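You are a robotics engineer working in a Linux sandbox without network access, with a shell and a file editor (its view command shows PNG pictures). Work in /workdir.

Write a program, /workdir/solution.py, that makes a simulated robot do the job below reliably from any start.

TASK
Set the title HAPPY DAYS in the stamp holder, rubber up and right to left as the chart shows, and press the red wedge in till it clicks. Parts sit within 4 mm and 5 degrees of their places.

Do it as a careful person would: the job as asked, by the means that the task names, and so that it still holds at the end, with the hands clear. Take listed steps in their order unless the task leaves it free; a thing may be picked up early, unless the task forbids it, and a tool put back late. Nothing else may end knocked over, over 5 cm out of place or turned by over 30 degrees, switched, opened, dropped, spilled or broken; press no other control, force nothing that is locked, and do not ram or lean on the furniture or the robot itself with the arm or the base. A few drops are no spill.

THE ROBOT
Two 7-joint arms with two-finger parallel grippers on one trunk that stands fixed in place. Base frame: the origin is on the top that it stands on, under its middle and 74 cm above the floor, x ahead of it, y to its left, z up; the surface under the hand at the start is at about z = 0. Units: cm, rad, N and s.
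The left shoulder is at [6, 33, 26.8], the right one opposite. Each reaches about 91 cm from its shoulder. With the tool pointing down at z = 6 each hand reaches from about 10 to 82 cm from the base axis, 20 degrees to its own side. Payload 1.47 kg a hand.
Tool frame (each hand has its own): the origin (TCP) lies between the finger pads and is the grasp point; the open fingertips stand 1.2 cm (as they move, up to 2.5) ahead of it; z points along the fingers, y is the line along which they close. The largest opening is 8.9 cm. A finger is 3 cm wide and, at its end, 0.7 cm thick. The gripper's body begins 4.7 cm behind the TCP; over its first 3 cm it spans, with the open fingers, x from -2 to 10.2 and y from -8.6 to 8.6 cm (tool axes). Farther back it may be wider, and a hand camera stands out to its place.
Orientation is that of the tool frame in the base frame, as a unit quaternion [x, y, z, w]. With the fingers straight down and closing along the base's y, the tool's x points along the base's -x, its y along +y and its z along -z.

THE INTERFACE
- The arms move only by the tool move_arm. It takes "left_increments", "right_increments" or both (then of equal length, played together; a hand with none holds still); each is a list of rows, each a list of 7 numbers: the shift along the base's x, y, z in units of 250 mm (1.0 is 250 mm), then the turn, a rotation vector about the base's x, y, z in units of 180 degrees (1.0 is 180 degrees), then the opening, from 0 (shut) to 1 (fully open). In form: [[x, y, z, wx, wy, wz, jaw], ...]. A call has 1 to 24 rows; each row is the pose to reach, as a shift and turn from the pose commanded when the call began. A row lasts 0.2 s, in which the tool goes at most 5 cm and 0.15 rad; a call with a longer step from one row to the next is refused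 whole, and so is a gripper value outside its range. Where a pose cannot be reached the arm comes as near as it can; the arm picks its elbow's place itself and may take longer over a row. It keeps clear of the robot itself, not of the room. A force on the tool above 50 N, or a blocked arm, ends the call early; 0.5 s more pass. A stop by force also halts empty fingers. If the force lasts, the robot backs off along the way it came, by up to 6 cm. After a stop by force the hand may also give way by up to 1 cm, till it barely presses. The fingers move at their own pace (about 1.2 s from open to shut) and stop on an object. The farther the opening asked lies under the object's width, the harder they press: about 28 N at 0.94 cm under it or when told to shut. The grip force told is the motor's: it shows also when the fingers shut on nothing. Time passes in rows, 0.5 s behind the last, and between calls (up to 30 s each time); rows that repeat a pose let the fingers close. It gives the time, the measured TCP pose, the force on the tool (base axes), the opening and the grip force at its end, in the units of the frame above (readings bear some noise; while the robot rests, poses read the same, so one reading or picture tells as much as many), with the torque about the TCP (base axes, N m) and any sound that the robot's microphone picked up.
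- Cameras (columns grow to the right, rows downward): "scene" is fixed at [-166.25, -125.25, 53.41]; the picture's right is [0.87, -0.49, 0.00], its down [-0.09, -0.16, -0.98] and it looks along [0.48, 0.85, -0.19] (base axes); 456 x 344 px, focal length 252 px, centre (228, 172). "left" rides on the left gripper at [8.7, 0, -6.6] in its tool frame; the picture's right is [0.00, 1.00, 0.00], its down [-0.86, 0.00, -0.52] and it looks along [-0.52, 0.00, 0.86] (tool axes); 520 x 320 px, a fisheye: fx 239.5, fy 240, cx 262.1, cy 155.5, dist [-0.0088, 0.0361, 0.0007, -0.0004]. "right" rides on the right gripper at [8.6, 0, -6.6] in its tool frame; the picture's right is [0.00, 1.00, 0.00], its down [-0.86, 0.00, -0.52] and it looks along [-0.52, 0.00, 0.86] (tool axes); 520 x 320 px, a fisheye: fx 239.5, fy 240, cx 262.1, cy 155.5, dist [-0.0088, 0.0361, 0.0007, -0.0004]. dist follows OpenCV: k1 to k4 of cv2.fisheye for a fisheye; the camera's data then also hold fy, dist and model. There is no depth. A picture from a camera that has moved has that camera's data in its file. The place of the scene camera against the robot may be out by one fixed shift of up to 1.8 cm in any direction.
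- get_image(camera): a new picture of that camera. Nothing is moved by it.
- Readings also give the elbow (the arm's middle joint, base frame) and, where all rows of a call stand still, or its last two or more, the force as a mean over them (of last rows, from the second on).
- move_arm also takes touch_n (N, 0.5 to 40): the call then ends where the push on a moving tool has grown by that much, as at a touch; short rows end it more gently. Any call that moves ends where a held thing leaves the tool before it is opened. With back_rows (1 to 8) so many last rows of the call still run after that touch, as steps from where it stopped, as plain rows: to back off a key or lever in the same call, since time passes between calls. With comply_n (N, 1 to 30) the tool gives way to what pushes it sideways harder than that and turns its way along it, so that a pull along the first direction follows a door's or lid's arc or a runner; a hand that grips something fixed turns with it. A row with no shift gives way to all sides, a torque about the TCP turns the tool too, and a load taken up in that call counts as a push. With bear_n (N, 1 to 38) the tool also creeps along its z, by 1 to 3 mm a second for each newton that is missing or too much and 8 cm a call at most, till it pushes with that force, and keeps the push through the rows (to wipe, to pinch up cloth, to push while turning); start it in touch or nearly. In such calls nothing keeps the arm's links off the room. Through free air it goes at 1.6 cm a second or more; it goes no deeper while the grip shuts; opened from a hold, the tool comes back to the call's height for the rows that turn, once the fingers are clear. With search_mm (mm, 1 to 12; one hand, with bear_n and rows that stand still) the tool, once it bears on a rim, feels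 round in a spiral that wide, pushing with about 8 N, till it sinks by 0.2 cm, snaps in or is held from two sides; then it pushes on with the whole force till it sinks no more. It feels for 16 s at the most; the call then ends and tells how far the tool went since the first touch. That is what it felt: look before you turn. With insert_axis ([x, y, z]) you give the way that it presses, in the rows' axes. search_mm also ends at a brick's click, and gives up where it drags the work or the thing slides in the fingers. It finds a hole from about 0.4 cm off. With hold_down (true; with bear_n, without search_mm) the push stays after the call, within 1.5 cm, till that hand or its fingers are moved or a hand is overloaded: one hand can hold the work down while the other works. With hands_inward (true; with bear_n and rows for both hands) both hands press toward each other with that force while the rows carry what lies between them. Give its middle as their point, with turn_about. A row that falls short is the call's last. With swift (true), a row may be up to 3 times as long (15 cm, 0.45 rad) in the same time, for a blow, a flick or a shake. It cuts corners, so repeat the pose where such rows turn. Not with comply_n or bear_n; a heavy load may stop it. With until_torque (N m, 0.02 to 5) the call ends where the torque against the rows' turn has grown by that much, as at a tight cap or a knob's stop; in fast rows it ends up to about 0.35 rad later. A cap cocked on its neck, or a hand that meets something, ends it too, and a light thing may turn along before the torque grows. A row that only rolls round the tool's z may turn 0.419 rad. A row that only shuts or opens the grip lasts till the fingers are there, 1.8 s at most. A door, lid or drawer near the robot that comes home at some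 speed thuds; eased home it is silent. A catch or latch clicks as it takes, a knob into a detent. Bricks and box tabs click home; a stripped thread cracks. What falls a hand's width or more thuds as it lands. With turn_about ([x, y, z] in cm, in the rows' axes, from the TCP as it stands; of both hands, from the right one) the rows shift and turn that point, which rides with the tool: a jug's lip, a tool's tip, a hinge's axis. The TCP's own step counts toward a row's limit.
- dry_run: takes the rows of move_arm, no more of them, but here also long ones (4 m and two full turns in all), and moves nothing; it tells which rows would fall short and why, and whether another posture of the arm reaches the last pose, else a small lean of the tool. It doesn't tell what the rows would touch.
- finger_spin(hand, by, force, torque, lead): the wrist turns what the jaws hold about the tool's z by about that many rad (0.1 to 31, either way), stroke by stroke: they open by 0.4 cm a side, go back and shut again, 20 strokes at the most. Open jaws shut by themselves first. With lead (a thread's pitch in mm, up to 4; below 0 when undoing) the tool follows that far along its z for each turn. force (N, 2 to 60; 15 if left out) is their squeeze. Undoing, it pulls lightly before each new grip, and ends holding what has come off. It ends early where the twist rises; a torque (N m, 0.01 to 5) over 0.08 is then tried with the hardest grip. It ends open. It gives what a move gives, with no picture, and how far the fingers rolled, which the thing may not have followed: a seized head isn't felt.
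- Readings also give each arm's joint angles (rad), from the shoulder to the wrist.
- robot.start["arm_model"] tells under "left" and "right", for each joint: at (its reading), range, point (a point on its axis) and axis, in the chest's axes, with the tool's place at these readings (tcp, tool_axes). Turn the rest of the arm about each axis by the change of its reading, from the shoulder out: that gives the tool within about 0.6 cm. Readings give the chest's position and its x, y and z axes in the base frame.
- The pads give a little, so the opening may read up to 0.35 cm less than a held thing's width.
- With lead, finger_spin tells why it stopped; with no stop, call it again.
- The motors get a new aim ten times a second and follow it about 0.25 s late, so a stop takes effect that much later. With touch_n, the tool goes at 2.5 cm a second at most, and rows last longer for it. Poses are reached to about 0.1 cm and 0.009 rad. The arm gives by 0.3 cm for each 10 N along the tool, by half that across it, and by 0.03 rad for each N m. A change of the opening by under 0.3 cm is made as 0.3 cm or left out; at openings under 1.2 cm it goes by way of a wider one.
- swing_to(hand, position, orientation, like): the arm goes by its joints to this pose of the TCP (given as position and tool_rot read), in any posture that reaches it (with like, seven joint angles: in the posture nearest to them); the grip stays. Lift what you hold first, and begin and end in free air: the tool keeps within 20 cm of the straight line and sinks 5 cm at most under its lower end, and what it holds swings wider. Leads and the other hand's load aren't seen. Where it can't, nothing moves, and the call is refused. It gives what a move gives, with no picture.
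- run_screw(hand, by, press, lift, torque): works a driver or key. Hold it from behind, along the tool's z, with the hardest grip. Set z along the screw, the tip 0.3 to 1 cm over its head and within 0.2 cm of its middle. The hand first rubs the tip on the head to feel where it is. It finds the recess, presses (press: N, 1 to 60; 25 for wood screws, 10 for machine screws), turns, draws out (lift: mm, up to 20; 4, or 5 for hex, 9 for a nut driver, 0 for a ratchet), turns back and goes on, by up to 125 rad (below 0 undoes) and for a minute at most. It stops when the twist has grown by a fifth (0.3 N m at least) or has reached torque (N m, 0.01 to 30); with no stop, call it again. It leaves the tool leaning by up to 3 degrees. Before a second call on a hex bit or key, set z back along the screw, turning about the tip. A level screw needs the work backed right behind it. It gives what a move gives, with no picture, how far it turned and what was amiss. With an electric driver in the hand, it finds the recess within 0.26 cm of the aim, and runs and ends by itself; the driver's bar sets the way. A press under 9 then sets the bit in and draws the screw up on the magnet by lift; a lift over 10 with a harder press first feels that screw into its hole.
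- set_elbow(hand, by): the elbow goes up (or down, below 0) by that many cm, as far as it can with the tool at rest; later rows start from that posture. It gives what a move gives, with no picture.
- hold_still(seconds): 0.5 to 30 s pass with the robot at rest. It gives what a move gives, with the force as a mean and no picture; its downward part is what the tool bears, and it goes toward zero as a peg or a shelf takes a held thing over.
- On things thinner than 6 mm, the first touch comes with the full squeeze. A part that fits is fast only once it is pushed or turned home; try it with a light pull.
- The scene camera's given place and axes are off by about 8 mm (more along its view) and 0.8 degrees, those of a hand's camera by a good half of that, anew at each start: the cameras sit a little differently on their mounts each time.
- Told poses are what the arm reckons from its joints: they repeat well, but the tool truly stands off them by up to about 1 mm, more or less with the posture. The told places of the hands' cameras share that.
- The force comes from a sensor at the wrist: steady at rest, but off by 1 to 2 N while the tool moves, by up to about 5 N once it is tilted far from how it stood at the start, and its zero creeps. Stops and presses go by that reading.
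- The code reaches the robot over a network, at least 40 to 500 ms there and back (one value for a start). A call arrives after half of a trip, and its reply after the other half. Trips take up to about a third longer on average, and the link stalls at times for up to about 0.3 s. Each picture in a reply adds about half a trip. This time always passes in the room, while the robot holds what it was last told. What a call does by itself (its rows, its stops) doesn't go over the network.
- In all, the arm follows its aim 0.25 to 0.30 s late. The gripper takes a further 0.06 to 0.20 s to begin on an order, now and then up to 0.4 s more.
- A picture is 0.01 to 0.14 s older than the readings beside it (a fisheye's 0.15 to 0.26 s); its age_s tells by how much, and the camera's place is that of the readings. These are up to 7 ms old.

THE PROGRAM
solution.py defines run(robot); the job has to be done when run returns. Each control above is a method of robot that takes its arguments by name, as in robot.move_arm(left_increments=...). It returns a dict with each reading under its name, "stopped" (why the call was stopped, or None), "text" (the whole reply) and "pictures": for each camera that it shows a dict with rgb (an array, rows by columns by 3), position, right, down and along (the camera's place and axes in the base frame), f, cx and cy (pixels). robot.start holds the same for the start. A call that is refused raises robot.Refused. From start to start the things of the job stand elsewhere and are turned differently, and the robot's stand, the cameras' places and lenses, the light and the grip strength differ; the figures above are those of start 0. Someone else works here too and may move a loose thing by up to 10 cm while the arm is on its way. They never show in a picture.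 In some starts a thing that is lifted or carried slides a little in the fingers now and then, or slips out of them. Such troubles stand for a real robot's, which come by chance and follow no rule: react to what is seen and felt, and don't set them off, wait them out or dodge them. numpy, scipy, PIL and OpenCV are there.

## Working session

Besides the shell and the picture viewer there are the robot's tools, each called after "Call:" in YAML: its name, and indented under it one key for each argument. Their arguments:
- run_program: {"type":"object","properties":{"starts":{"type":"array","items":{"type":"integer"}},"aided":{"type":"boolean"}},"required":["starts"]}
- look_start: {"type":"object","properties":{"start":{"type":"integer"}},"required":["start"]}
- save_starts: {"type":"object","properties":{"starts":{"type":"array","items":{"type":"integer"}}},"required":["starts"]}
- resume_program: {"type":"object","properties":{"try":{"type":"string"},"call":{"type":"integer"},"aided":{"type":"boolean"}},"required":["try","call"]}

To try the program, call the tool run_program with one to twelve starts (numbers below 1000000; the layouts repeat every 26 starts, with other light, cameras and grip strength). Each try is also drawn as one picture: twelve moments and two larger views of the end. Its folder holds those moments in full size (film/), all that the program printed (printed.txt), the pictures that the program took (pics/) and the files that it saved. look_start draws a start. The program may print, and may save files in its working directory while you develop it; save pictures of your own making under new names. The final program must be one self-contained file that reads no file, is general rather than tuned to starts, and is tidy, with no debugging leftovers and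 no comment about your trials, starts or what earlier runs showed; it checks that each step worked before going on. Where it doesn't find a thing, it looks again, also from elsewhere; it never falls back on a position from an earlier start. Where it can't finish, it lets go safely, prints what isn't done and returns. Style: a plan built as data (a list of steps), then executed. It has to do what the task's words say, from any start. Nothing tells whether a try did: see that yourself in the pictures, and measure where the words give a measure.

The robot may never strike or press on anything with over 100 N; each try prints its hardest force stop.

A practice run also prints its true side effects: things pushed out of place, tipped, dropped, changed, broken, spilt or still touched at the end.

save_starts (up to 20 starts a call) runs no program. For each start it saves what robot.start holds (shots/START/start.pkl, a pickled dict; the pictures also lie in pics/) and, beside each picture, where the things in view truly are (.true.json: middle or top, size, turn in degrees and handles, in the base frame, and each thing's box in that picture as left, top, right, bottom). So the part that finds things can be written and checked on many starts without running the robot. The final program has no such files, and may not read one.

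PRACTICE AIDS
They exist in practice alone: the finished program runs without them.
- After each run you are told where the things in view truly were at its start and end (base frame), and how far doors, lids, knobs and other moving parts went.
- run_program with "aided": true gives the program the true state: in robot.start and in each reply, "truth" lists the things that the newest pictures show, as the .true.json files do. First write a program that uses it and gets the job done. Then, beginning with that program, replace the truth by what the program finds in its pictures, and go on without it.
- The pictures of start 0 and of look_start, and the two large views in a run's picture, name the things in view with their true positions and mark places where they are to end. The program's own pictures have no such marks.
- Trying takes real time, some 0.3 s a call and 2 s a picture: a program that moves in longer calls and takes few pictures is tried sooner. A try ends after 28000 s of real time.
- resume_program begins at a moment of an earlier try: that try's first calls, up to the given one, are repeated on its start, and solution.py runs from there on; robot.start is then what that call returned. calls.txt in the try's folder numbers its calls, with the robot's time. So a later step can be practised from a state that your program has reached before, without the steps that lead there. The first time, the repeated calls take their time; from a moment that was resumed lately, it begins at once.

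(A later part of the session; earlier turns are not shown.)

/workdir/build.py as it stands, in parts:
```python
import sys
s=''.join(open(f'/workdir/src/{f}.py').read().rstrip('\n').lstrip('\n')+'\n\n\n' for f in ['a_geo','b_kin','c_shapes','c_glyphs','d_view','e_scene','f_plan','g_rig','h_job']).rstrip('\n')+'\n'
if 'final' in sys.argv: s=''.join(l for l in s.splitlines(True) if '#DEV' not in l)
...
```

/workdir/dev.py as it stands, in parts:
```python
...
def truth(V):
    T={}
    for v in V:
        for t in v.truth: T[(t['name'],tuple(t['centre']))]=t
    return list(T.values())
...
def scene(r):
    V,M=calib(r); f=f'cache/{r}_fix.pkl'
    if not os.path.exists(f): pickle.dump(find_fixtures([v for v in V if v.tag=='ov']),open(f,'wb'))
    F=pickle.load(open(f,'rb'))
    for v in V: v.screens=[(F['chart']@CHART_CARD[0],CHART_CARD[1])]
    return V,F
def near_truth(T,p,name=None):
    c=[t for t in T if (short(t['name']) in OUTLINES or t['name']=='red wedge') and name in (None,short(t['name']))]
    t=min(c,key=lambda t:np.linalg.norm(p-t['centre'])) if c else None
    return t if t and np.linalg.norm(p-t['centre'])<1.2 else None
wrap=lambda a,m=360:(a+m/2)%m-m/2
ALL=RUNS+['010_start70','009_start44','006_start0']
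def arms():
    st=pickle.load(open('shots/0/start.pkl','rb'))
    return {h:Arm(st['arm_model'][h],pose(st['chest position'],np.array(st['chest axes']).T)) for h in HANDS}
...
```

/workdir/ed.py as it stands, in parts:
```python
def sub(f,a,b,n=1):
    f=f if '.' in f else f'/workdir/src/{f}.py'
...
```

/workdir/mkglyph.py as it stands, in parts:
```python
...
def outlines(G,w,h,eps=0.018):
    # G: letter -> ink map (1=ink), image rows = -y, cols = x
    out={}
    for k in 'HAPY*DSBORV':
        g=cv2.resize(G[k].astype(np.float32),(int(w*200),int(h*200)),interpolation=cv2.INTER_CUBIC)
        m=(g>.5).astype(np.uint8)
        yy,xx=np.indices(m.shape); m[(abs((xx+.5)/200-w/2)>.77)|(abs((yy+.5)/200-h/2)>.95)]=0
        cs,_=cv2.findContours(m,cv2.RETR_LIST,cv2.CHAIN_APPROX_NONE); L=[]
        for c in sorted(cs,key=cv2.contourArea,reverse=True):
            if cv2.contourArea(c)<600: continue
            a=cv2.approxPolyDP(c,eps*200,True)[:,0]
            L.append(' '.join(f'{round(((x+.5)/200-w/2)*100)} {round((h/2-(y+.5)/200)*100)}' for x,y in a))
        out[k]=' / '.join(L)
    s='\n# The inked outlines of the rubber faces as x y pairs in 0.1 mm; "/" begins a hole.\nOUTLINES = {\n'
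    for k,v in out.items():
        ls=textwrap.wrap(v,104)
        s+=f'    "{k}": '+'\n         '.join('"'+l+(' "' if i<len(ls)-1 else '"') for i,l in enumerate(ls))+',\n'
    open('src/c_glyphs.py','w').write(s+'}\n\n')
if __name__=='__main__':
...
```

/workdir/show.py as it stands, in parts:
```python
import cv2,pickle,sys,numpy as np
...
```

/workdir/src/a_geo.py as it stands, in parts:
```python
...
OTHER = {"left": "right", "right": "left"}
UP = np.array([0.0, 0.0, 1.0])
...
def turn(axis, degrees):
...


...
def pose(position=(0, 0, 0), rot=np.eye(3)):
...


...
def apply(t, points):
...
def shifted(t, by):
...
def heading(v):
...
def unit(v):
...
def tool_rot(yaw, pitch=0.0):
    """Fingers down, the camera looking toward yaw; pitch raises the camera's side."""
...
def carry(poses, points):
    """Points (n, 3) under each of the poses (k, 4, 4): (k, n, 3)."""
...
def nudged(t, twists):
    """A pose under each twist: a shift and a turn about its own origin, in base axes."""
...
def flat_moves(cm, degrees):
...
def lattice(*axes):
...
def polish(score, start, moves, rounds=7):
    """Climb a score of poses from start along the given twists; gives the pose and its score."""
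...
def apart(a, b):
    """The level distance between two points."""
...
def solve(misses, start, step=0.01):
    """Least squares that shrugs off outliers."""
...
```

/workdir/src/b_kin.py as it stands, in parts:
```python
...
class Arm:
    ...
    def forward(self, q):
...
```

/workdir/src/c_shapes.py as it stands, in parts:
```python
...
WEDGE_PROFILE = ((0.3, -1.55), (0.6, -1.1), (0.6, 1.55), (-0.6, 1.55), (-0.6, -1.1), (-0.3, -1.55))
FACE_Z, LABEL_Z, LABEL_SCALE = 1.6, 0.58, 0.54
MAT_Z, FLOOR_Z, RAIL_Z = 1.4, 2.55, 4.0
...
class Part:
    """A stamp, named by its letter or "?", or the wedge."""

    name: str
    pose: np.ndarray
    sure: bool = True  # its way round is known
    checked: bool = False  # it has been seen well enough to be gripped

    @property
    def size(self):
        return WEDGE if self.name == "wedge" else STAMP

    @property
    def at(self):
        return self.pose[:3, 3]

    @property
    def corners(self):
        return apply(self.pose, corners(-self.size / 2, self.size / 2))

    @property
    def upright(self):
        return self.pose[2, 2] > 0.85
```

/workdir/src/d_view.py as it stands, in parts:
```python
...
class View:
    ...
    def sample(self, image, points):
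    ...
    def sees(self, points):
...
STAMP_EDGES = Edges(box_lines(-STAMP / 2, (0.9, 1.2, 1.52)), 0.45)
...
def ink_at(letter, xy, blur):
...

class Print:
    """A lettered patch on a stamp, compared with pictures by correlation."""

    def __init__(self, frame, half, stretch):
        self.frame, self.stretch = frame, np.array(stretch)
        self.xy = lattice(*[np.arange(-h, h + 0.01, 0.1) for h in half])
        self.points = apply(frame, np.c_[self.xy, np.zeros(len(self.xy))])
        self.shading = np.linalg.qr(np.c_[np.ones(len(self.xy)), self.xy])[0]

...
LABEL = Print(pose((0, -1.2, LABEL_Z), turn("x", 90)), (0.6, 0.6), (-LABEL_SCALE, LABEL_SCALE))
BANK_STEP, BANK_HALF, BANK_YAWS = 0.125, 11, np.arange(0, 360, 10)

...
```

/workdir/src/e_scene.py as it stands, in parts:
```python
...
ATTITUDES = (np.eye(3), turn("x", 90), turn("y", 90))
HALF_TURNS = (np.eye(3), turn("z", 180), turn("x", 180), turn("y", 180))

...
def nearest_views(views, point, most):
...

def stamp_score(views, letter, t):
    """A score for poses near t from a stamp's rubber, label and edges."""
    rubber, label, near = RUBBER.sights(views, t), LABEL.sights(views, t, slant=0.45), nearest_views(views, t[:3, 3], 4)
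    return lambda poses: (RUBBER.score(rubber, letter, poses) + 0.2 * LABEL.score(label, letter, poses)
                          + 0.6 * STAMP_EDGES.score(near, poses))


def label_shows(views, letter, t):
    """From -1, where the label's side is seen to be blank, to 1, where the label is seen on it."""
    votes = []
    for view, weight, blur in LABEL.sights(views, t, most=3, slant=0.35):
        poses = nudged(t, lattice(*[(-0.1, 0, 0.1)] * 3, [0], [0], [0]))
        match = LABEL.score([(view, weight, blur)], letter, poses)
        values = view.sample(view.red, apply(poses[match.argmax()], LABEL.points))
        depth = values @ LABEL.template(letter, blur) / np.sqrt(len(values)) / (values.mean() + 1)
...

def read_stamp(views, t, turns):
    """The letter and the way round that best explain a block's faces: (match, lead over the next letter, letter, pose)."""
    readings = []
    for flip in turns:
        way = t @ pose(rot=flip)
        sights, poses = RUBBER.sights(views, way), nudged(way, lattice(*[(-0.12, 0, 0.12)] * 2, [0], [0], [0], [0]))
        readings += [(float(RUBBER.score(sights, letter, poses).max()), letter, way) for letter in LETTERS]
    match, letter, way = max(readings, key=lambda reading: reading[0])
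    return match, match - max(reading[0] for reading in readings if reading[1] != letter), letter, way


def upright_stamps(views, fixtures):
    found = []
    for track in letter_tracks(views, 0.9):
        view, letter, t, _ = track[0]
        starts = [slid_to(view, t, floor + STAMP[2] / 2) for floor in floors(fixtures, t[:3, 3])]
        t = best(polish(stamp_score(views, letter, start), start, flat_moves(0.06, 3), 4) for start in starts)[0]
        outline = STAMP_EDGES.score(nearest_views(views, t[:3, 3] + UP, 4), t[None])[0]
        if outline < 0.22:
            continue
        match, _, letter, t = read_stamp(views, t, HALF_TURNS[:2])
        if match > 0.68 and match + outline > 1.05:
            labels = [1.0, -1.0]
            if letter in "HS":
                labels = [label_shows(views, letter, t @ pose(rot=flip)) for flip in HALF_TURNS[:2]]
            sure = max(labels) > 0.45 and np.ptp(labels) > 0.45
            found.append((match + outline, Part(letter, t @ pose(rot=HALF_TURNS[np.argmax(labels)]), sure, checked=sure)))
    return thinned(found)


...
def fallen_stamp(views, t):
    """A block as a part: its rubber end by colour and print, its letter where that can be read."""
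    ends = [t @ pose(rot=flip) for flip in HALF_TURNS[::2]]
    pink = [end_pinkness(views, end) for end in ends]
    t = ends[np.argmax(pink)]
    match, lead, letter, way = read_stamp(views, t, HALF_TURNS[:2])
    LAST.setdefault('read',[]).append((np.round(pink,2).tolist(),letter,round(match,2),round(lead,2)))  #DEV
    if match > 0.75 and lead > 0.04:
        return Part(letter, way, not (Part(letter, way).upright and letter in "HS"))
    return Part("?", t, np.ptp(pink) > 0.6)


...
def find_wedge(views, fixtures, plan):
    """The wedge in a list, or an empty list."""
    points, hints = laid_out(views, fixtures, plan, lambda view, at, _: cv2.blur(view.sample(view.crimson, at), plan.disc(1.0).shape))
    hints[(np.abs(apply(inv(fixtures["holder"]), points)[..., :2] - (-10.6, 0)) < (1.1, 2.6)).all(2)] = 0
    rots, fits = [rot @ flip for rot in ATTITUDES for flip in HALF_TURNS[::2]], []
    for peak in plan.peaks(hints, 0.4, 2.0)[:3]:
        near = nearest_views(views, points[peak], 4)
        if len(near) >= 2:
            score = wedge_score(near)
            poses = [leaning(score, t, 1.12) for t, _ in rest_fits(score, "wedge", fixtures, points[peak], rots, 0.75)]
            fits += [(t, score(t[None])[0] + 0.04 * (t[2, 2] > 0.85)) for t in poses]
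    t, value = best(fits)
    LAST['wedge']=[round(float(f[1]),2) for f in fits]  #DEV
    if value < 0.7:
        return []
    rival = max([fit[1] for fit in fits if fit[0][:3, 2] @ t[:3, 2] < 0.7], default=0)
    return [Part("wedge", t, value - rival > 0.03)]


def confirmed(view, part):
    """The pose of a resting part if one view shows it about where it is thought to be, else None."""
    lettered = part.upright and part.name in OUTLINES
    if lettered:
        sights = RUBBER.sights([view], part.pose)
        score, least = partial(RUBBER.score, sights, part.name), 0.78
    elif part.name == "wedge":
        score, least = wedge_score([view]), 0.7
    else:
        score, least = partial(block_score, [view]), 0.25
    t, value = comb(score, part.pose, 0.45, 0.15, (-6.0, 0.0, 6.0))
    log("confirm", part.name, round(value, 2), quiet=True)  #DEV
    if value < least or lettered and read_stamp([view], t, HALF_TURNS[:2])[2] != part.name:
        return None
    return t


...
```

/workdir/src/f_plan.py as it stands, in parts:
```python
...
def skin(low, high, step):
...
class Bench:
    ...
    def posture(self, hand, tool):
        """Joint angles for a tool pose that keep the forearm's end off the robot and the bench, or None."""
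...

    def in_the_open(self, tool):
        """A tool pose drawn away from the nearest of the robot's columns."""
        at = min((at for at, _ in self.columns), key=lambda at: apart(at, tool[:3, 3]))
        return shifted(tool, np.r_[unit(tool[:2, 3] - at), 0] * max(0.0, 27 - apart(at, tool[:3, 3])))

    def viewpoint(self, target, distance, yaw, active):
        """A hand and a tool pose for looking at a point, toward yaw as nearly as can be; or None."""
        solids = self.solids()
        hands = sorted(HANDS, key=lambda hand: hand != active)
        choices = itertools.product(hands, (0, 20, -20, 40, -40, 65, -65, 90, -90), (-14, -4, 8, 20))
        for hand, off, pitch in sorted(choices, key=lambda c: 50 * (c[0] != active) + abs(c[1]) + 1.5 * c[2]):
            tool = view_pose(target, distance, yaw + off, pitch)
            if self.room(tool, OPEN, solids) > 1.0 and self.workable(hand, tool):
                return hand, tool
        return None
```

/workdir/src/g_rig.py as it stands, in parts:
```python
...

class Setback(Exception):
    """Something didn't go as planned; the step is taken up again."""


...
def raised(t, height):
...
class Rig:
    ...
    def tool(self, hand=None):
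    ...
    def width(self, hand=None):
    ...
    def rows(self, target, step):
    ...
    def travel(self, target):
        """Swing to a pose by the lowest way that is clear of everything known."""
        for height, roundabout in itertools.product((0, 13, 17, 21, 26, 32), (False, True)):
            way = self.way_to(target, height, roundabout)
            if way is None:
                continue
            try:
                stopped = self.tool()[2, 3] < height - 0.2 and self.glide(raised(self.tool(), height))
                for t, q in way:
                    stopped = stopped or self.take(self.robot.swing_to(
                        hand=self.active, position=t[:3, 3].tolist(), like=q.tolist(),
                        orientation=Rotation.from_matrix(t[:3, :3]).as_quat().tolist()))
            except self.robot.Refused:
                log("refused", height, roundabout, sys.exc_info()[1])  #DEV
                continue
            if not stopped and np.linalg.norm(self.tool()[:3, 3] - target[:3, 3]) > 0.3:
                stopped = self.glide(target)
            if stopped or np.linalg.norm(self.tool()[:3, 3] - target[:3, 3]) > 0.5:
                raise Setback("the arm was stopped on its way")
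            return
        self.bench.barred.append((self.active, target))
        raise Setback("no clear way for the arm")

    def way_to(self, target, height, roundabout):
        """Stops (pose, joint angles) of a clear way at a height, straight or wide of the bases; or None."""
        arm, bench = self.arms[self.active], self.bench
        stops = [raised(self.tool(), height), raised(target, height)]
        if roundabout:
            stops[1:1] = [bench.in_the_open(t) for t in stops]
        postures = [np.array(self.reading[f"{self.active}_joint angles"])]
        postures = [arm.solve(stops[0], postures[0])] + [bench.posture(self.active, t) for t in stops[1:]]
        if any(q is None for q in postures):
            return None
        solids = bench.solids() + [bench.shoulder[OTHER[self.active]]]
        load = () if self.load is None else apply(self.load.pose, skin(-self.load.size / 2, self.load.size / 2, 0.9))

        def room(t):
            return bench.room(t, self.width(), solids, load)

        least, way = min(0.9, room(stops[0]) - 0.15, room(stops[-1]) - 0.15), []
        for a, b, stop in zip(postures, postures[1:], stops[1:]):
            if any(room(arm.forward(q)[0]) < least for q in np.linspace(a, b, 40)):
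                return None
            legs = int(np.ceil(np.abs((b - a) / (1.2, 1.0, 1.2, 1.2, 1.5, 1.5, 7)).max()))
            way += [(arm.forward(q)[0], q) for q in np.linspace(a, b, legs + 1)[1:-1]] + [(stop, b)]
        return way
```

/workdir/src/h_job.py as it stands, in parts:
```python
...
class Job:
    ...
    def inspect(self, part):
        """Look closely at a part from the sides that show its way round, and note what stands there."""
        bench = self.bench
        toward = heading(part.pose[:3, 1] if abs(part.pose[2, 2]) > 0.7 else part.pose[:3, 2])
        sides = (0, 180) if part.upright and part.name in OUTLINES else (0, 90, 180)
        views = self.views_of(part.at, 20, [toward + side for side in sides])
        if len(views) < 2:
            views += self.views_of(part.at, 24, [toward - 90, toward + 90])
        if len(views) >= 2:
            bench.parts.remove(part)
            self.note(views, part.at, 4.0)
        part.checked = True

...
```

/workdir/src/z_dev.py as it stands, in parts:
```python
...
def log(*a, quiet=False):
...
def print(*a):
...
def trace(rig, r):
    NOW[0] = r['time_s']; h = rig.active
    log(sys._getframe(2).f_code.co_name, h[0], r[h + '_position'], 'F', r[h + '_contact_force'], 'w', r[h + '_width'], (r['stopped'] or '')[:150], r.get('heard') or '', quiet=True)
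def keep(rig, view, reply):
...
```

```bash
cd /workdir && cat ed.py; cat build.py; python3 - <<'EOF'
from ed import sub
import re
s=open('src/c_glyphs.py').read()
a=s.index('    "H":'); b=s.index('    "A":')
s=s[:a]+'''    "H": "30 16 30 50 14 56 14 83 79 83 79 56 61 50 61 -50 79 -56 79 -83 14 -83 14 -56 30 -50 30 -14 -30 -14 "
         "-30 -50 -14 -56 -14 -83 -79 -83 -79 -56 -61 -50 -61 50 -79 56 -79 83 -14 83 -14 56 -30 50 -30 16",
'''+s[b:]
open('src/c_glyphs.py','w').write(s)

s=open('src/d_view.py').read()
a=s.index('class Print:'); b=s.index('BANK_STEP, BANK_HALF')
s=s[:a]+'''class Rubber:
    """A stamp's lettered face, compared with pictures by correlation."""

    def __init__(self):
        self.points = lattice(np.arange(-0.75, 0.76, 0.1), np.arange(-1.05, 1.06, 0.1), [FACE_Z])
        self.shading = np.linalg.qr(self.points)[0]

    def plain(self, values):
        return unit(values - values @ self.shading @ self.shading.T)

    @lru_cache(maxsize=None)
    def template(self, letter, blur):
        return self.plain(-ink_at(letter, self.points[:, :2], blur))

    def sight(self, view, t, masked):
        """How a view shows the face of a stamp at t: (view, weight, blur), or None."""
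        middle = apply(t, FACE_Z * UP)
        if unit(view.eye - middle) @ t[:3, 2] < 0.3 or masked and view.sees(apply(t, self.points)).mean() < 0.95:
            return None
        zoom = np.array([view.zoom(middle, t[:3, k]) for k in (0, 1)])
        if zoom.min() < 3.0:
            return None
        return view, float(zoom.prod()), tuple(np.round(np.hypot(1.0 / zoom, 0.03) * 50) / 50)

    def sights(self, views, t, masked=True):
        found = filter(None, (self.sight(view, t, masked) for view in views))
        return sorted(found, key=lambda sight: -sight[1])[:4]

    def score(self, sights, letter, poses):
        points = carry(poses, self.points)
        total = sum(weight * self.plain(view.sample(view.red, points)) @ self.template(letter, blur)
                    for view, weight, blur in sights)
        return total / sum(sight[1] for sight in sights) if sights else np.zeros(len(poses))


RUBBER = Rubber()
'''+s[b:]
open('src/d_view.py','w').write(s)
sub('c_shapes','FACE_Z, LABEL_Z, LABEL_SCALE = 1.6, 0.58, 0.54','FACE_Z = 1.6')

s=open('src/e_scene.py').read()
a=s.index('def stamp_score'); b=s.index('def read_stamp')
s=s[:a]+'''def stamp_score(views, letter, t):
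    """A score for poses near t from a stamp's rubber and edges."""
    sights, near = RUBBER.sights(views, t), nearest_views(views, t[:3, 3], 4)
    return lambda poses: RUBBER.score(sights, letter, poses) + 0.6 * STAMP_EDGES.score(near, poses)


def way_round(views, letter, t):
    """Of t and its half turn, the pose that the letter fits better, and whether it does so clearly."""
    score, ways = partial(RUBBER.score, RUBBER.sights(views, t), letter), (t, t @ HALF_TURN)
    fits = [polish(score, way, flat_moves(0.04, 2))[1] for way in ways]
    return ways[np.argmax(fits)], np.ptp(fits) > 0.015


'''+s[b:]
open('src/e_scene.py','w').write(s)
sub('e_scene','''HALF_TURNS = (np.eye(3), turn("z", 180), turn("x", 180), turn("y", 180))''','''HALF_TURN, END_FOR_END = pose(rot=turn("z", 180)), pose(rot=turn("x", 180))''')
sub('e_scene','''def read_stamp(views, t, turns):
    """The letter and the way round that best explain a block's faces: (match, lead over the next letter, letter, pose)."""
    readings = []
    for flip in turns:
        way = t @ pose(rot=flip)
        sights, poses = RUBBER.sights(views, way), nudged(way, lattice(*[(-0.12, 0, 0.12)] * 2, [0], [0], [0], [0]))
''','''def read_stamp(views, t):
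    """The letter that best explains a block's face: (match, lead over the next letter, letter, pose)."""
    sights, readings = RUBBER.sights(views, t), []
    for way in (t, t @ HALF_TURN):
        poses = nudged(way, lattice(*[(-0.12, 0, 0.12)] * 2, [0], [0], [0], [0]))
''')
sub('e_scene','''        match, _, letter, t = read_stamp(views, t, HALF_TURNS[:2])
        if match > 0.68 and match + outline > 1.05:
            labels = [1.0, -1.0]
            if letter in "HS":
                labels = [label_shows(views, letter, t @ pose(rot=flip)) for flip in HALF_TURNS[:2]]
            sure = max(labels) > 0.45 and np.ptp(labels) > 0.45
            found.append((match + outline, Part(letter, t @ pose(rot=HALF_TURNS[np.argmax(labels)]), sure, checked=sure)))
''','''        match, _, letter, t = read_stamp(views, t)
        if match > 0.68 and match + outline > 1.05:
            t, clear = way_round(views, letter, t)
            found.append((match + outline, Part(letter, t, checked=clear)))
''')
sub('e_scene','''    ends = [t @ pose(rot=flip) for flip in HALF_TURNS[::2]]''','''    ends = (t, t @ END_FOR_END)''')
sub('e_scene','''read_stamp(views, t, HALF_TURNS[:2])''','''read_stamp(views, t)''')
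sub('e_scene','''        return Part(letter, way, not (Part(letter, way).upright and letter in "HS"))''','''        return Part(letter, way)''')
sub('e_scene','''[rot @ flip for rot in ATTITUDES for flip in HALF_TURNS[::2]]''','''[way for rot in ATTITUDES for way in (rot, rot @ END_FOR_END[:3, :3])]''')
sub('e_scene','''read_stamp([view], t, HALF_TURNS[:2])''','''read_stamp([view], t)''')
sub('c_shapes','sure: bool = True  # its way round is known','sure: bool = True  # it is known which end is its top')
sub('h_job','''toward = heading(part.pose[:3, 1] if abs(part.pose[2, 2]) > 0.7 else part.pose[:3, 2])''','''toward = heading(part.pose[:3, int(part.name == "wedge")] if abs(part.pose[2, 2]) > 0.7 else part.pose[:3, 2])''')

sub('f_plan','''    def in_the_open(self, tool):
        """A tool pose drawn away from the nearest of the robot's columns."""
        at = min((at for at, _ in self.columns), key=lambda at: apart(at, tool[:3, 3]))
        return shifted(tool, np.r_[unit(tool[:2, 3] - at), 0] * max(0.0, 27 - apart(at, tool[:3, 3])))
''','''    def in_the_open(self, hand, tool):
        """The nearest upright tool pose on a ring about the shoulder along which the hand can swing and turn freely."""
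        ring = [self.arms[hand].shoulder + turn("z", angle) @ (35, 0, 0) for angle in range(-165, 166, 5)]
        x, y, _ = min((at for at in ring if apart(at, (0, 0)) > 24), key=lambda at: apart(at, tool[:3, 3]))
        return pose((x, y, max(tool[2, 3], 21)), tool_rot(heading(tool[:3, 1]) - 90))
''')
sub('g_rig','bench.in_the_open(t)','bench.in_the_open(self.active, t)')
sub('g_rig','''log("refused", height, roundabout, sys.exc_info()[1])  #DEV''','''log("refused", height, roundabout, sys.exc_info()[1], t[:3, 3], round(heading(t[:3, 1]) - 90), q, self.robot.dry_run(**{f"{self.active}_increments": self.rows(t, 5.0)})["text"][:300])  #DEV''')
sub('z_dev',"""'w', r[h + '_width'],""","""'w', r[h + '_width'], 'q', [round(a, 1) for a in r[h + '_joint angles']],""")
EOF
grep -n "HALF_TURNS\|LABEL" src/[a-h]_*.py
```

```text
def sub(f,a,b,n=1):
    f=f if '.' in f else f'/workdir/src/{f}.py'
    s=open(f).read(); assert s.count(a)>=1 and (n==0 or s.count(a)==n),(f,s.count(a),a); open(f,'w').write(s.replace(a,b))
import sys
s=''.join(open(f'/workdir/src/{f}.py').read().rstrip('\n').lstrip('\n')+'\n\n\n' for f in ['a_geo','b_kin','c_shapes','c_glyphs','d_view','e_scene','f_plan','g_rig','h_job']).rstrip('\n')+'\n'
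if 'final' in sys.argv: s=''.join(l for l in s.splitlines(True) if '#DEV' not in l)
else: s+=open('/workdir/src/z_dev.py').read()
compile(s,'solution.py','exec'); open('/workdir/solution.py','w').write(s); print(len(s.splitlines()),'lines')
```

```bash
cd /workdir && python3 - <<'EOF'
from ed import sub
s=open('src/f_plan.py').read()
a=s.index('    def in_the_open'); b=s.index('    def viewpoint')
s=s[:a]+'''    def in_the_open(self, hand, q):
        """A posture like q, but with the hand upright on a ring about the shoulder where it can swing and turn."""
        arm = self.arms[hand]
        now = arm.forward(q)[0][:3, 3]
        ring = [arm.shoulder + turn("z", angle) @ (35, 0, 0) for angle in range(-165, 166, 5)]
        at = min((at for at in ring if apart(at, (0, 0)) > 24), key=lambda at: apart(at, now))
        tool = pose((*at[:2], max(now[2], 21)), tool_rot(heading(arm.shoulder - at)))
        return np.r_[next(arm.postures(tool), q)[:6], q[6]]

'''+s[b:]
open('src/f_plan.py','w').write(s)
s=open('src/g_rig.py').read()
a=s.index('    def way_to')
s=s[:a]+'''    def way_to(self, target, height, roundabout):
        """Stops (pose, joint angles) of a clear way at a height, straight or through the open; or None."""
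        hand, arm, bench = self.active, self.arms[self.active], self.bench
        start, end = raised(self.tool(), height), raised(target, height)
        postures = [arm.solve(start, self.reading[f"{hand}_joint angles"]), bench.posture(hand, end)]
        if any(q is None for q in postures):
            return None
        if roundabout:
            postures[1:1] = [bench.in_the_open(hand, q) for q in postures]
        solids = bench.solids() + [bench.shoulder[OTHER[hand]]]
        load = () if self.load is None else apply(self.load.pose, skin(-self.load.size / 2, self.load.size / 2, 0.9))
        room = partial(bench.room, opening=self.width(), solids=solids, load=load)
        least, way = min(0.9, room(start) - 0.15, room(end) - 0.15), []
        for a, b in zip(postures, postures[1:]):
            if any(room(arm.forward(q)[0]) < least for q in np.linspace(a, b, 40)):
                return None
            legs = int(np.ceil(np.abs((b - a) / LONGEST_SWING).max() + 1e-6))
            way += list(np.linspace(a, b, legs + 1)[1:])
        return [(arm.forward(q)[0], q) for q in way[:-1]] + [(end, way[-1])]
'''
s=s.replace('''class Setback(Exception):''','''LONGEST_SWING = (1.2, 1.0, 1.2, 1.2, 1.5, 1.5, 7.0)


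class Setback(Exception):''')
open('src/g_rig.py','w').write(s)
EOF
cat > rep.py <<'EOF'
"""compact report of runs: python3 rep.py PREFIX [-v]"""
import sys,glob,re,os
for d in sorted(glob.glob(f'runs/{sys.argv[1]}*'),key=lambda d:int(d.split('start')[1].split('_')[0])):
    if not os.path.exists(d+'/log.txt'): continue
    L=[l.rstrip() for l in open(d+'/log.txt')]
    M=[l for l in L if not l.startswith('   .')]
    c=lambda w:sum(w in l for l in M)
    print('==',d[5:],M[-1][:40],'picks',c('PICK'),'noted',c('] noted'),'surveys',c('] bench'),'refused',c('] refused'),'lowered',c('lowered'))
    last=None
    for l in M:
        if 'PRINT' in l or 'Error' in l or '] dry' in l:
            k=l.split('] ',1)[-1]
            if k!=last: print('    ',l[:170])
            last=k
EOF
python3 t10.py 2>&1 | tail -18 | cut -c1-200; python3 build.py
```

```text
Traceback (most recent call last):
  File "/workdir/t10.py", line 10, in <module>
    for u in LAST['up']: (G if near_truth(T,u[1][:3,3],u[0]) else B).append((round(float(u[2]+u[3]),2),r[4:],u[0],round(float(u[2]),2),u[4],u[1][:3,3].round(1).tolist()))
             ~~~~^^^^^^
KeyError: 'up'
1737 lines
```

```bash
cd /workdir && cat > t10.py <<'EOF'
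from dev import *
for r in ALL:
    V,F=scene(r); ov=[v for v in V if v.tag=='ov']; T=truth(V); out=[]
    for p in upright_stamps(ov,F):
        t=near_truth(T,p.at,p.name)
        out.append(p.name+('' if p.checked else '~')+('?' if t is None else '!' if abs(wrap(t['yaw']-heading(p.pose[:3,0])))>6 else ''))
    print(r,' '.join(sorted(out)))
EOF
python3 t10.py
```

```text
013_start2 * A A B D H~ O~! P P R S V Y Y
013_start4 * A A B D H~ O~ P P R S V Y
013_start5 * A B D H~ O~ P P R S V Y Y
013_start6 *~ A A B D H~ O~! P P R S V Y
013_start7 * A A B D H~ O~! P R V Y Y
013_start9 * A B D H~ O~ P P R S V Y Y
013_start10 * A A B D H~ O~! P P R V Y Y
013_start13 * A A B D H~ O~! P P R S V Y
013_start15 * A B D H~ O~ P P R S V Y Y
013_start16 * A A B D H~ O~! P P R S V Y
013_start22 * A A B D H~ O~ P P R V Y Y
013_start25 * A A B D H~ O~ P P R S V Y Y
010_start70 * A A B D H~ O! P P R S V Y Y
009_start44 * A A B D H~ O~! P P R S V Y Y
006_start0 * A A B D H~ O~! P P R S V Y Y
```

Call:
run_program:
  starts: [0,4,7,17,21,22]
  aided: true

```text
start 0: the program ran to its end; ended at 579 s after 331 calls; force stops 0; side effects: none; picture: runs/015_start0/film.png
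truly, at the start (base frame, cm): letter h stamp middle [32.5, 9.5, 3.0], turned -86.0 degrees; letter a stamp middle [20.8, -24.0, 3.0], turned 82.0 degrees; letter p stamp middle [21.4, -3.2, 3.0], turned -83.0 degrees; letter p stamp middle [32.5, -33.5, 3.0], turned -83.0 degrees; letter y stamp middle [22.1, -43.2, 3.0], turned 146.0 degrees; star stamp middle [36.5, -1.6, 3.0], turned 5.0 degrees; letter d stamp middle [33.1, -26.8, 3.0], turned -110.0 degrees; letter a stamp middle [28.8, 9.1, 3.0], turned 171.0 degrees; letter y stamp middle [33.4, 17.2, 3.0], turned -172.0 degrees; letter s stamp middle [17.8, -37.2, 1.6], turned -110.0 degrees; red wedge middle [40.0, 14.5, 3.4], turned -90.0 degrees; wedge stand middle [40.0, 14.5, 2.3], turned -90.0 degrees; letter b stamp middle [32.5, 4.0, 3.0], turned -86.0 degrees; stamp chart middle [48.5, -12.0, 7.8], turned -90.0 degrees; green project board middle [37.0, -12.0, 1.2], turned -90.0 degrees; letter v stamp middle [25.5, 15.0, 3.0], turned -90.0 degrees
truly, at the end (base frame, cm): letter h stamp middle [30.5, -20.8, 4.2], turned -90.0 degrees; letter a stamp middle [30.5, -8.2, 4.2], turned -90.0 degrees; letter p stamp middle [30.5, -15.4, 4.2], turned -90.0 degrees; letter p stamp middle [30.5, -17.2, 4.2], turned -90.0 degrees; letter y stamp middle [30.5, -6.4, 4.2], turned -90.0 degrees; star stamp middle [30.5, -11.8, 4.2], turned -90.0 degrees; letter d stamp middle [30.5, -10.0, 4.2], turned -90.0 degrees; letter a stamp middle [30.5, -19.0, 4.2], turned -90.0 degrees; letter y stamp middle [30.5, -13.6, 4.2], turned -90.0 degrees; letter s stamp middle [30.5, -4.6, 4.2], turned -90.0 degrees; red wedge middle [30.5, -2.9, 4.2], turned 90.0 degrees; letter b stamp middle [32.5, 4.0, 3.0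], turned -86.0 degrees; stamp holder middle [30.5, -12.0, 2.7], turned -90.0 degrees; green project board middle [37.0, -12.0, 1.2], turned -90.0 degrees; letter v stamp middle [25.5, 15.0, 3.0], turned -90.0 degrees; stamp chart middle [48.5, -12.0, 7.8], turned -90.0 degrees
[84s] H: it is no longer where it was seen

start 4: the program ran to its end; ended at 898 s after 503 calls; force stops 0; side effects: none; picture: runs/015_start4/film.png
truly, at the start (base frame, cm): letter h stamp middle [32.5, 24.5, 3.0], turned -86.0 degrees; letter a stamp middle [23.5, -12.6, 3.0], turned 22.0 degrees; letter p stamp middle [22.8, 14.0, 3.0], turned -62.0 degrees; letter p stamp middle [32.5, -18.5, 3.0], turned -83.0 degrees; letter y stamp middle [17.2, -29.1, 0.9], turned 115.0 degrees; star stamp middle [44.9, 22.0, 3.0], turned 42.0 degrees; letter d stamp middle [35.1, -13.5, 3.0], turned -69.0 degrees; letter a stamp middle [28.2, 25.4, 3.0], turned 30.0 degrees; letter y stamp middle [35.2, 32.5, 3.0], turned 48.0 degrees; letter s stamp middle [19.0, -20.4, 1.6], turned -28.0 degrees; red wedge middle [46.1, 28.0, 3.0], turned -152.0 degrees; stamp chart middle [48.5, 3.0, 7.8], turned -90.0 degrees; letter r stamp middle [39.5, -16.0, 3.0], turned -96.0 degrees; wedge stand middle [40.0, 29.5, 2.3], turned -90.0 degrees; green project board middle [37.0, 3.0, 1.2], turned -90.0 degrees; stamp holder middle [30.5, 3.0, 2.7], turned -90.0 degrees
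truly, at the end (base frame, cm): letter y stamp middle [17.2, -29.1, 0.9], turned 115.0 degrees; letter s stamp middle [19.0, -20.4, 1.6], turned -28.0 degrees; letter o stamp middle [32.5, -24.0, 3.0], turned -83.0 degrees; letter r stamp middle [39.5, -16.0, 3.0], turned -96.0 degrees; stamp holder middle [30.4, 3.0, 2.7], turned -90.0 degrees; green project board middle [37.0, 3.0, 1.2], turned -90.0 degrees
[83s] H: the fingers did not get down beside it
[98s] H: the fingers did not get down beside it
[133s] H: the fingers did not get down beside it
[147s] H: the fingers did not get down beside it
[348s] *: the arm was stopped on its way
[894s] Stopped: Y could not be set. Not done: set Y as number 9; set S as number 10; put the wedge in behind the row; press the wedge in till it clicks; check the finished row

start 7: the program ran to its end; ended at 1031 s after 503 calls; force stops 0; side effects: none; picture: runs/015_start7/film.png
truly, at the start (base frame, cm): letter h stamp middle [34.1, 13.0, 3.0], turned -6.0 degrees; letter a stamp middle [24.0, -22.0, 3.0], turned 29.0 degrees; letter p stamp middle [15.8, 10.7, 0.9], turned 59.0 degrees; letter p stamp middle [32.5, -28.5, 3.0], turned -83.0 degrees; letter y stamp middle [23.7, -35.7, 3.0], turned 164.0 degrees; star stamp middle [39.9, 10.2, 3.0], turned 15.0 degrees; letter d stamp middle [36.9, -21.0, 3.0], turned 31.0 degrees; letter a stamp middle [20.8, 16.3, 3.0], turned -45.0 degrees; letter y stamp middle [33.7, 24.4, 3.0], turned -43.0 degrees; letter s stamp middle [17.9, -31.9, 1.2], turned 100.0 degrees; red wedge middle [43.7, 25.8, 3.0], turned -50.0 degrees; stamp chart middle [48.5, -7.0, 7.8], turned -90.0 degrees; letter b stamp middle [32.5, 9.0, 3.0], turned -86.0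 degrees; stamp holder middle [30.5, -7.0, 2.7], turned -90.0 degrees; wedge stand middle [40.0, 19.5, 2.3], turned -90.0 degrees; letter r stamp middle [39.5, -26.0, 3.0], turned -96.0 degrees
truly, at the end (base frame, cm): letter h stamp middle [30.5, -15.9, 4.2], turned -90.0 degrees; letter a stamp middle [30.5, -2.7, 4.2], turned -90.0 degrees; letter p stamp middle [30.5, -10.5, 4.2], turned -90.0 degrees; letter p stamp middle [30.5, -12.3, 4.2], turned -90.0 degrees; letter y stamp middle [24.5, 7.1, 3.0], turned -89.0 degrees; star stamp middle [30.6, -6.9, 4.2], turned -90.0 degrees; letter d stamp middle [30.5, -5.1, 4.2], turned -90.0 degrees; letter a stamp middle [30.6, -14.1, 4.2], turned -90.0 degrees; letter y stamp middle [30.5, -8.7, 4.2], turned -90.0 degrees; letter s stamp middle [30.5, -0.2, 4.2], turned -90.0 degrees; red wedge middle [43.7, 25.8, 3.0], turned -50.0 degrees; stamp holder middle [30.5, -7.0, 2.7], turned -90.0 degrees; green project board middle [37.0, -7.0, 1.2], turned -90.0 degrees; letter b stamp middle [32.5, 9.0, 3.0], turned -87.0 degrees; stamp chart middle [48.5, -7.0, 7.8], turned -90.0 degrees; letter r stamp middle [39.5, -26.0, 3.0], turned -96.0 degrees
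[152s] A: it is no longer where it was seen
[215s] P: the fingers did not get down beside it
[233s] P: the fingers did not get down beside it
[272s] P: the fingers did not get down beside it
[292s] P: the fingers did not get down beside it
[1017s] S: it doesn't stand in its place
[1026s] Stopped: S could not be set. Not done: set S as number 10; put the wedge in behind the row; press the wedge in till it clicks; check the finished row

start 17: the program ran to its end; ended at 886 s after 423 calls; force stops 0; side effects: none; picture: runs/015_start17/film.png
truly, at the start (base frame, cm): letter h stamp middle [27.5, 19.5, 3.0], turned -86.0 degrees; letter a stamp middle [12.6, -11.0, 1.6], turned -137.0 degrees; letter p stamp middle [18.8, 4.6, 3.0], turned 168.0 degrees; letter p stamp middle [27.5, -23.5, 3.0], turned -83.0 degrees; letter y stamp middle [20.3, -32.2, 3.0], turned -118.0 degrees; star stamp middle [33.2, 9.3, 3.0], turned -55.0 degrees; letter d stamp middle [29.7, -16.2, 3.0], turned 60.0 degrees; letter a stamp middle [13.0, 16.7, 1.6], turned 105.0 degrees; letter y stamp middle [28.7, 25.2, 3.0], turned 90.0 degrees; letter s stamp middle [15.8, -22.9, 3.0], turned -5.0 degrees; red wedge middle [33.7, 19.8, 2.0], turned 108.0 degrees; stamp chart middle [43.5, -2.0, 7.8], turned -90.0 degrees; wedge stand middle [35.0, 24.5, 2.3], turned -90.0 degrees; letter r stamp middle [34.5, -21.0, 3.0], turned -96.0 degrees; letter b stamp middle [27.5, 14.0, 3.0], turned -86.0 degrees; letter v stamp middle [20.5, 25.0, 3.0], turned -90.0 degrees
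truly, at the end (base frame, cm): letter h stamp middle [25.6, -10.9, 4.2], turned -90.0 degrees; letter a stamp middle [25.5, -9.1, 4.2], turned -90.0 degrees; letter p stamp middle [25.5, -5.5, 4.2], turned -90.0 degrees; letter p stamp middle [25.6, -7.3, 4.2], turned -90.0 degrees; letter y stamp middle [25.5, 3.5, 4.2], turned -90.0 degrees; star stamp middle [25.5, -1.9, 4.2], turned -90.0 degrees; letter d stamp middle [25.5, -0.1, 4.2], turned -90.0 degrees; letter a stamp middle [25.5, 1.7, 4.2], turned -90.0 degrees; letter y stamp middle [25.5, -3.7, 4.2], turned -90.0 degrees; letter s stamp middle [25.5, 5.3, 4.2], turned -90.0 degrees; red wedge middle [39.6, 30.0, 3.0], turned 20.0 degrees; wedge stand middle [35.0, 24.5, 2.3], turned -90.0 degrees; letter v stamp middle [20.5, 25.0, 3.0], turned -90.0 degrees; letter b stamp middle [27.5, 14.0, 3.0], turned -86.0 degrees; red twine middle [21.2, 46.2, 0.5]; stamp chart middle [43.5, -2.0, 7.8], turned -90.0 degrees
[560s] wedge: there is no room for the fingers
[881s] Stopped: wedge could not be set. Not done: put the wedge in behind the row; press the wedge in till it clicks; check the finished row

start 21: the program ran to its end; ended at 823 s after 489 calls; force stops 0; side effects: none; picture: runs/015_start21/film.png
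truly, at the start (base frame, cm): letter h stamp middle [32.5, 14.5, 3.0], turned -86.0 degrees; letter a stamp middle [25.2, -15.1, 3.0], turned 153.0 degrees; letter p stamp middle [16.6, 10.7, 1.2], turned 113.0 degrees; letter p stamp middle [32.5, -28.5, 3.0], turned -83.0 degrees; letter y stamp middle [23.6, -33.2, 3.0], turned -19.0 degrees; star stamp middle [39.5, 12.0, 3.0], turned -86.0 degrees; letter d stamp middle [32.5, -23.0, 3.0], turned -96.0 degrees; letter a stamp middle [16.7, 14.3, 0.9], turned -20.0 degrees; letter y stamp middle [32.5, 20.0, 3.0], turned -83.0 degrees; letter s stamp middle [21.0, -27.6, 3.0], turned 39.0 degrees; red wedge middle [34.3, 28.0, 3.0], turned 18.0 degrees; wedge stand middle [40.0, 19.5, 2.3], turned -90.0 degrees; stamp chart middle [48.5, -7.0, 7.8], turned -90.0 degrees; letter b stamp middle [32.5, 9.0, 3.0], turned -86.0 degrees; letter r stamp middle [39.5, -26.0, 3.0], turned -96.0 degrees; letter v stamp middle [25.5, 20.0, 3.0], turned -90.0 degrees
truly, at the end (base frame, cm): letter h stamp middle [30.5, -15.9, 4.2], turned -90.0 degrees; letter a stamp middle [30.5, -14.1, 4.2], turned -90.0 degrees; letter p stamp middle [30.5, -10.5, 4.2], turned -90.0 degrees; letter p stamp middle [30.5, -12.3, 4.2], turned -90.0 degrees; letter y stamp middle [30.5, -1.5, 4.2], turned -90.0 degrees; star stamp middle [30.5, -6.9, 4.2], turned -90.0 degrees; letter d stamp middle [30.5, -5.1, 4.2], turned -90.0 degrees; letter a stamp middle [30.5, -3.3, 4.2], turned -90.0 degrees; letter y stamp middle [30.5, -8.7, 4.2], turned -90.0 degrees; letter s stamp middle [30.5, 0.3, 4.2], turned -90.0 degrees; red wedge middle [30.5, 2.1, 4.2], turned -90.0 degrees; letter b stamp middle [32.5, 9.0, 3.0], turned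 -86.0 degrees; stamp holder middle [30.5, -7.0, 2.7], turned -90.0 degrees; green project board middle [37.0, -7.0, 1.2], turned -90.0 degrees; letter v stamp middle [25.5, 20.0, 3.0], turned -90.0 degrees; stamp chart middle [48.5, -7.0, 7.8], turned -90.0 degrees
[252s] P: the fingers did not get down beside it
[276s] P: the fingers did not get down beside it
[657s] A: it is no longer where it was seen

start 22: the program ran to its end; ended at 596 s after 333 calls; force stops 0; side effects: none; picture: runs/015_start22/film.png
truly, at the start (base frame, cm): letter h stamp middle [27.5, 24.5, 3.0], turned -86.0 degrees; letter a stamp middle [19.3, -5.1, 3.0], turned -82.0 degrees; letter p stamp middle [16.0, 13.0, 3.0], turned -71.0 degrees; letter p stamp middle [29.3, -17.4, 3.0], turned -29.0 degrees; letter y stamp middle [20.5, -24.0, 3.0], turned -93.0 degrees; star stamp middle [31.4, 20.0, 3.0], turned -142.0 degrees; letter d stamp middle [27.5, -13.0, 3.0], turned -96.0 degrees; letter a stamp middle [15.7, 21.3, 3.0], turned 105.0 degrees; letter y stamp middle [29.5, 31.7, 3.0], turned 106.0 degrees; letter s stamp middle [11.7, -20.2, 1.2], turned -87.0 degrees; red wedge middle [39.1, 29.8, 3.0], turned -3.0 degrees; stamp chart middle [43.5, 3.0, 7.8], turned -90.0 degrees; wedge stand middle [35.0, 29.5, 2.3], turned -90.0 degrees; green project board middle [32.0, 3.0, 1.2], turned -90.0 degrees; letter v stamp middle [20.5, 30.0, 3.0], turned -90.0 degrees; letter r stamp middle [34.5, -16.0, 3.0], turned -96.0 degrees
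truly, at the end (base frame, cm): letter h stamp middle [25.6, -5.9, 4.2], turned -90.0 degrees; letter a stamp middle [25.5, -4.1, 4.2], turned -90.0 degrees; letter p stamp middle [25.6, -0.5, 4.2], turned -90.0 degrees; letter p stamp middle [25.6, -2.3, 4.2], turned -90.0 degrees; letter y stamp middle [25.5, 1.3, 4.2], turned -90.0 degrees; star stamp middle [25.5, 3.1, 4.2], turned -90.0 degrees; letter d stamp middle [25.5, 4.9, 4.2], turned -90.0 degrees; letter a stamp middle [25.5, 6.7, 4.2], turned -90.0 degrees; letter y stamp middle [25.5, 8.5, 4.2], turned -90.0 degrees; letter s stamp middle [25.5, 10.3, 4.2], turned -90.0 degrees; red wedge middle [25.5, 12.1, 4.2], turned -90.0 degrees; letter b stamp middle [27.5, 19.0, 3.0], turned -86.0 degrees; stamp holder middle [25.5, 3.0, 2.7], turned -90.0 degrees; letter v stamp middle [20.5, 30.0, 3.0], turned -90.0 degrees; green project board middle [32.0, 3.0, 1.2], turned -90.0 degrees; wedge stand middle [35.0, 29.5, 2.3], turned -90.0 degrees
[593s] Stopped: not seen in place: wedge. Not done: check the finished row
```

```bash
cd /workdir; python3 rep.py 015 | grep ==; L=runs/015_start4/log.txt; sed -n '/STEP set H/,/STEP set A/p' $L | grep -B2 -E "PRINT|PICK" | grep -v "^--" | cut -c1-260 | head -24; grep -B4 "stopped on its way" $L | cut -c1-260
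```

```text
== 015_start0 [579s #78] END cpu 21 picks 14 noted 6 surveys 1 refused 0 lowered 23
== 015_start4 [898s #150] END cpu 95 picks 14 noted 15 surveys 7 refused 0 lowered 12
== 015_start7 [1031s #123] END cpu 63 picks 21 noted 18 surveys 3 refused 1 lowered 10
== 015_start17 [886s #111] END cpu 43 picks 15 noted 9 surveys 4 refused 0 lowered 10
== 015_start21 [823s #113] END cpu 53 picks 18 noted 12 surveys 3 refused 12 lowered 11
== 015_start22 [596s #69] END cpu 23 picks 14 noted 6 surveys 1 refused 6 lowered 11
   . [74s #12] travel r [32.87, 20.25, 12.83] F [-0.3, 0.0, -0.1] w 8.88 q [1.1, 0.4, -0.0, 1.9, 0.2, 0.7, 2.4]  
[74s #13] noted [('H', [32.5, 24.59, 3.05], -87, 1.0, 1, 1), ('A', [28.25, 25.47, 3.05], 30, 1.0, 1, 1)] [([-0.69, 0.0], 'H', 0.0, 0.0), ([-0.67, 0.0], 'H', 0.0, 0.0), ([-0.6, 0.0], 'H', 0.0, 0.0), ([0.0, -0.88], 'H', 0.0, 0.0)] []
[74s #13] PICK H right [32.5  24.59  3.05] w 2.4 open 3.6 pitch 0 goal [30.6 -5.3  4.2]
[80s #14] hover [0.02 0.03 0.  ] 1.3 [('TRUE', 'letter h stamp', [-0.01, -0.12, -0.05], 0, 0)]
   . [83s #14] glide r [32.45, 25.42, 6.34] F [0.4, 0.0, 0.5] w 3.55 q [1.1, 0.8, 0.0, 1.4, -0.0, 1.0, -0.5] stopped in row 10 (right hand): the force on the tool changed by as much as was asked; the commanded pose now lies on the row's line, as far along as  
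[83s #14] PRINT H: the fingers did not get down beside it
   . [92s #15] travel r [32.85, 20.43, 12.87] F [0.0, 0.1, -0.1] w 8.88 q [1.1, 0.4, -0.0, 1.9, 0.2, 0.7, 2.4]  
[92s #16] noted [('A', [28.21, 25.43, 3.05], 29, 1.0, 1, 1), ('H', [32.46, 24.54, 3.05], -87, 1.0, 1, 1)]  []
[92s #16] PICK H right [32.46 24.54  3.05] w 2.4 open 3.6 pitch 0 goal [30.6 -5.3  4.2]
[96s #17] hover [-0.09 -0.03  0.  ] 0.7 [('TRUE', 'letter h stamp', [0.13, -0.01, -0.05], 0, 0)]
   . [98s #17] glide r [32.3, 25.29, 6.35] F [-0.1, 0.2, 0.9] w 3.6 q [1.1, 0.8, -0.0, 1.4, 0.0, 1.0, 2.6] stopped in row 9 (right hand): the force on the tool changed by as much as was asked; the commanded pose now lies on the row's line, as far along as t 
[98s #17] PRINT H: the fingers did not get down beside it
   . [111s #18] travel r [32.75, 20.27, 12.79] F [-0.4, 0.0, -0.3] w 8.88 q [1.1, 0.4, -0.0, 1.9, 0.2, 0.7, 2.4]  
[111s #19] noted [('A', [28.22, 25.42, 3.05], 30, 1.0, 1, 1), ('H', [32.46, 24.54, 3.05], -88, 1.0, 1, 1)]  []
[111s #19] PICK H left [32.46 24.54  3.05] w 2.4 open 3.6 pitch 0 goal [30.6 -5.3  4.2]
[130s #20] hover [ 0.   -0.08  0.  ] 1.6 [('TRUE', 'letter h stamp', [0.04, 0.04, -0.05], 0, 0)]
   . [133s #20] glide l [32.52, 25.27, 6.33] F [0.0, 0.3, 1.0] w 3.6 q [0.2, -0.3, 0.0, 2.9, 0.0, 0.6, 1.9] stopped in row 10 (left hand): the force on the tool changed by as much as was asked; the commanded pose now lies on the row's line, as far along as t 
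[133s #20] PRINT H: the fingers did not get down beside it
   . [141s #21] travel l [32.74, 20.25, 12.85] F [-0.1, -0.2, 0.4] w 8.88 q [0.6, -0.3, 0.0, 2.7, -0.2, 1.0, -0.8]  
[141s #22] noted [('A', [28.12, 25.38, 3.05], 29, 1.0, 1, 1), ('H', [32.47, 24.51, 3.05], -85, 1.0, 1, 1)]  []
[141s #22] PICK H left [32.47 24.51  3.05] w 2.4 open 3.6 pitch 0 goal [30.6 -5.3  4.2]
[144s #23] hover [0.1  0.07 0.  ] -0.5 [('TRUE', 'letter h stamp', [-0.07, -0.08, -0.05], 0, 0)]
   . [147s #23] glide l [32.52, 25.34, 6.36] F [-0.2, 0.2, 1.1] w 3.6 q [0.3, -0.3, -0.0, 2.9, -0.0, 0.5, -1.2] stopped in row 10 (left hand): the force on the tool changed by as much as was asked; the commanded pose now lies on the row's line, as far along as
[147s #23] PRINT H: the fingers did not get down beside it
   . [344s #45] glide l [44.88, 21.79, 5.66] F [-0.2, 0.3, -0.3] w 3.0 q [0.5, 0.1, -0.2, 2.5, 0.0, 0.6, 2.6]  
   . [346s #45] set_jaws l [44.88, 21.8, 5.66] F [-0.3, 0.2, 0.0] w 1.8 q [0.5, 0.1, -0.2, 2.5, 0.0, 0.6, 2.6]  
   . [347s #45] glide l [44.86, 21.76, 9.94] F [0.0, 0.1, -0.5] w 1.8 q [0.5, -0.0, -0.2, 2.5, -0.0, 0.7, 2.6]  
   . [348s #45] travel l [37.82, 23.64, 10.18] F [-0.2, 0.4, -0.3] w 0.0 q [0.3, -0.2, -0.1, 2.7, -0.0, 0.7, 2.6] stopped (left hand): the held thing left the tool; the commanded pose is now the measured one 
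[348s #45] PRINT *: the arm was stopped on its way
```

```bash
cd /workdir; for s in 7 21; do L=runs/015_start$s/log.txt; grep -B5 "did not get down" $L | grep -E "PICK|hover|stopped" | sed 's/stopped in row.*//' | cut -c1-200 ; done
```

```text
[211s #24] hover [ 0.09 -0.05  0.  ] -0.1 [('TRUE', 'letter p stamp', [-0.03, 0.01, -0.05], 0, 0)]
   . [215s #24] glide r [32.45, -27.62, 6.35] F [-0.4, 0.0, 1.1] w 3.47 q [0.2, -0.4, -0.0, 2.9, -0.0, 0.6, -1.5] 
[229s #27] hover [-0.05  0.01  0.  ] 1.4 [('TRUE', 'letter p stamp', [0.09, -0.02, -0.05], -1, 0)]
   . [233s #27] glide r [32.38, -27.68, 6.37] F [0.1, -0.3, 0.1] w 3.6 q [0.2, -0.4, 0.0, 2.9, 0.0, 0.6, 1.6] 
[268s #30] hover [ 0.09 -0.01  0.  ] 0.1 [('TRUE', 'letter p stamp', [-0.05, -0.01, -0.05], -1, 0)]
   . [272s #30] glide l [32.44, -27.72, 6.32] F [-0.6, -0.5, 0.8] w 3.6 q [1.2, 0.8, -0.0, 1.3, 0.0, 1.0, 2.9] 
[288s #33] hover [ 0.04 -0.02  0.  ] 0.8 [('TRUE', 'letter p stamp', [-0.08, 0.03, -0.05], -1, 0)]
   . [292s #33] glide l [32.53, -27.72, 6.34] F [0.1, 0.0, 1.0] w 3.63 q [1.1, 0.8, 0.0, 1.3, -0.0, 1.0, -0.3] 
[249s #38] hover [-0.1  -0.01  0.  ] 0.3 [('TRUE', 'letter p stamp', [-0.03, -0.03, -0.0], 0, 90)]
   . [252s #38] glide r [16.66, 10.73, 4.25] F [0.1, 0.0, 0.8] w 3.0 q [1.3, 0.3, -0.0, 2.3, 0.0, 0.6, -2.2] 
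[273s #42] hover [-0.01 -0.02  0.  ] -2.3 [('TRUE', 'letter p stamp', [-0.11, -0.02, -0.0], 2, 90)]
   . [276s #42] glide r [16.7, 10.72, 3.51] F [-0.2, 0.7, 1.1] w 2.96 q [1.3, 0.3, 0.0, 2.3, -0.0, 0.5, 1.0] 
```

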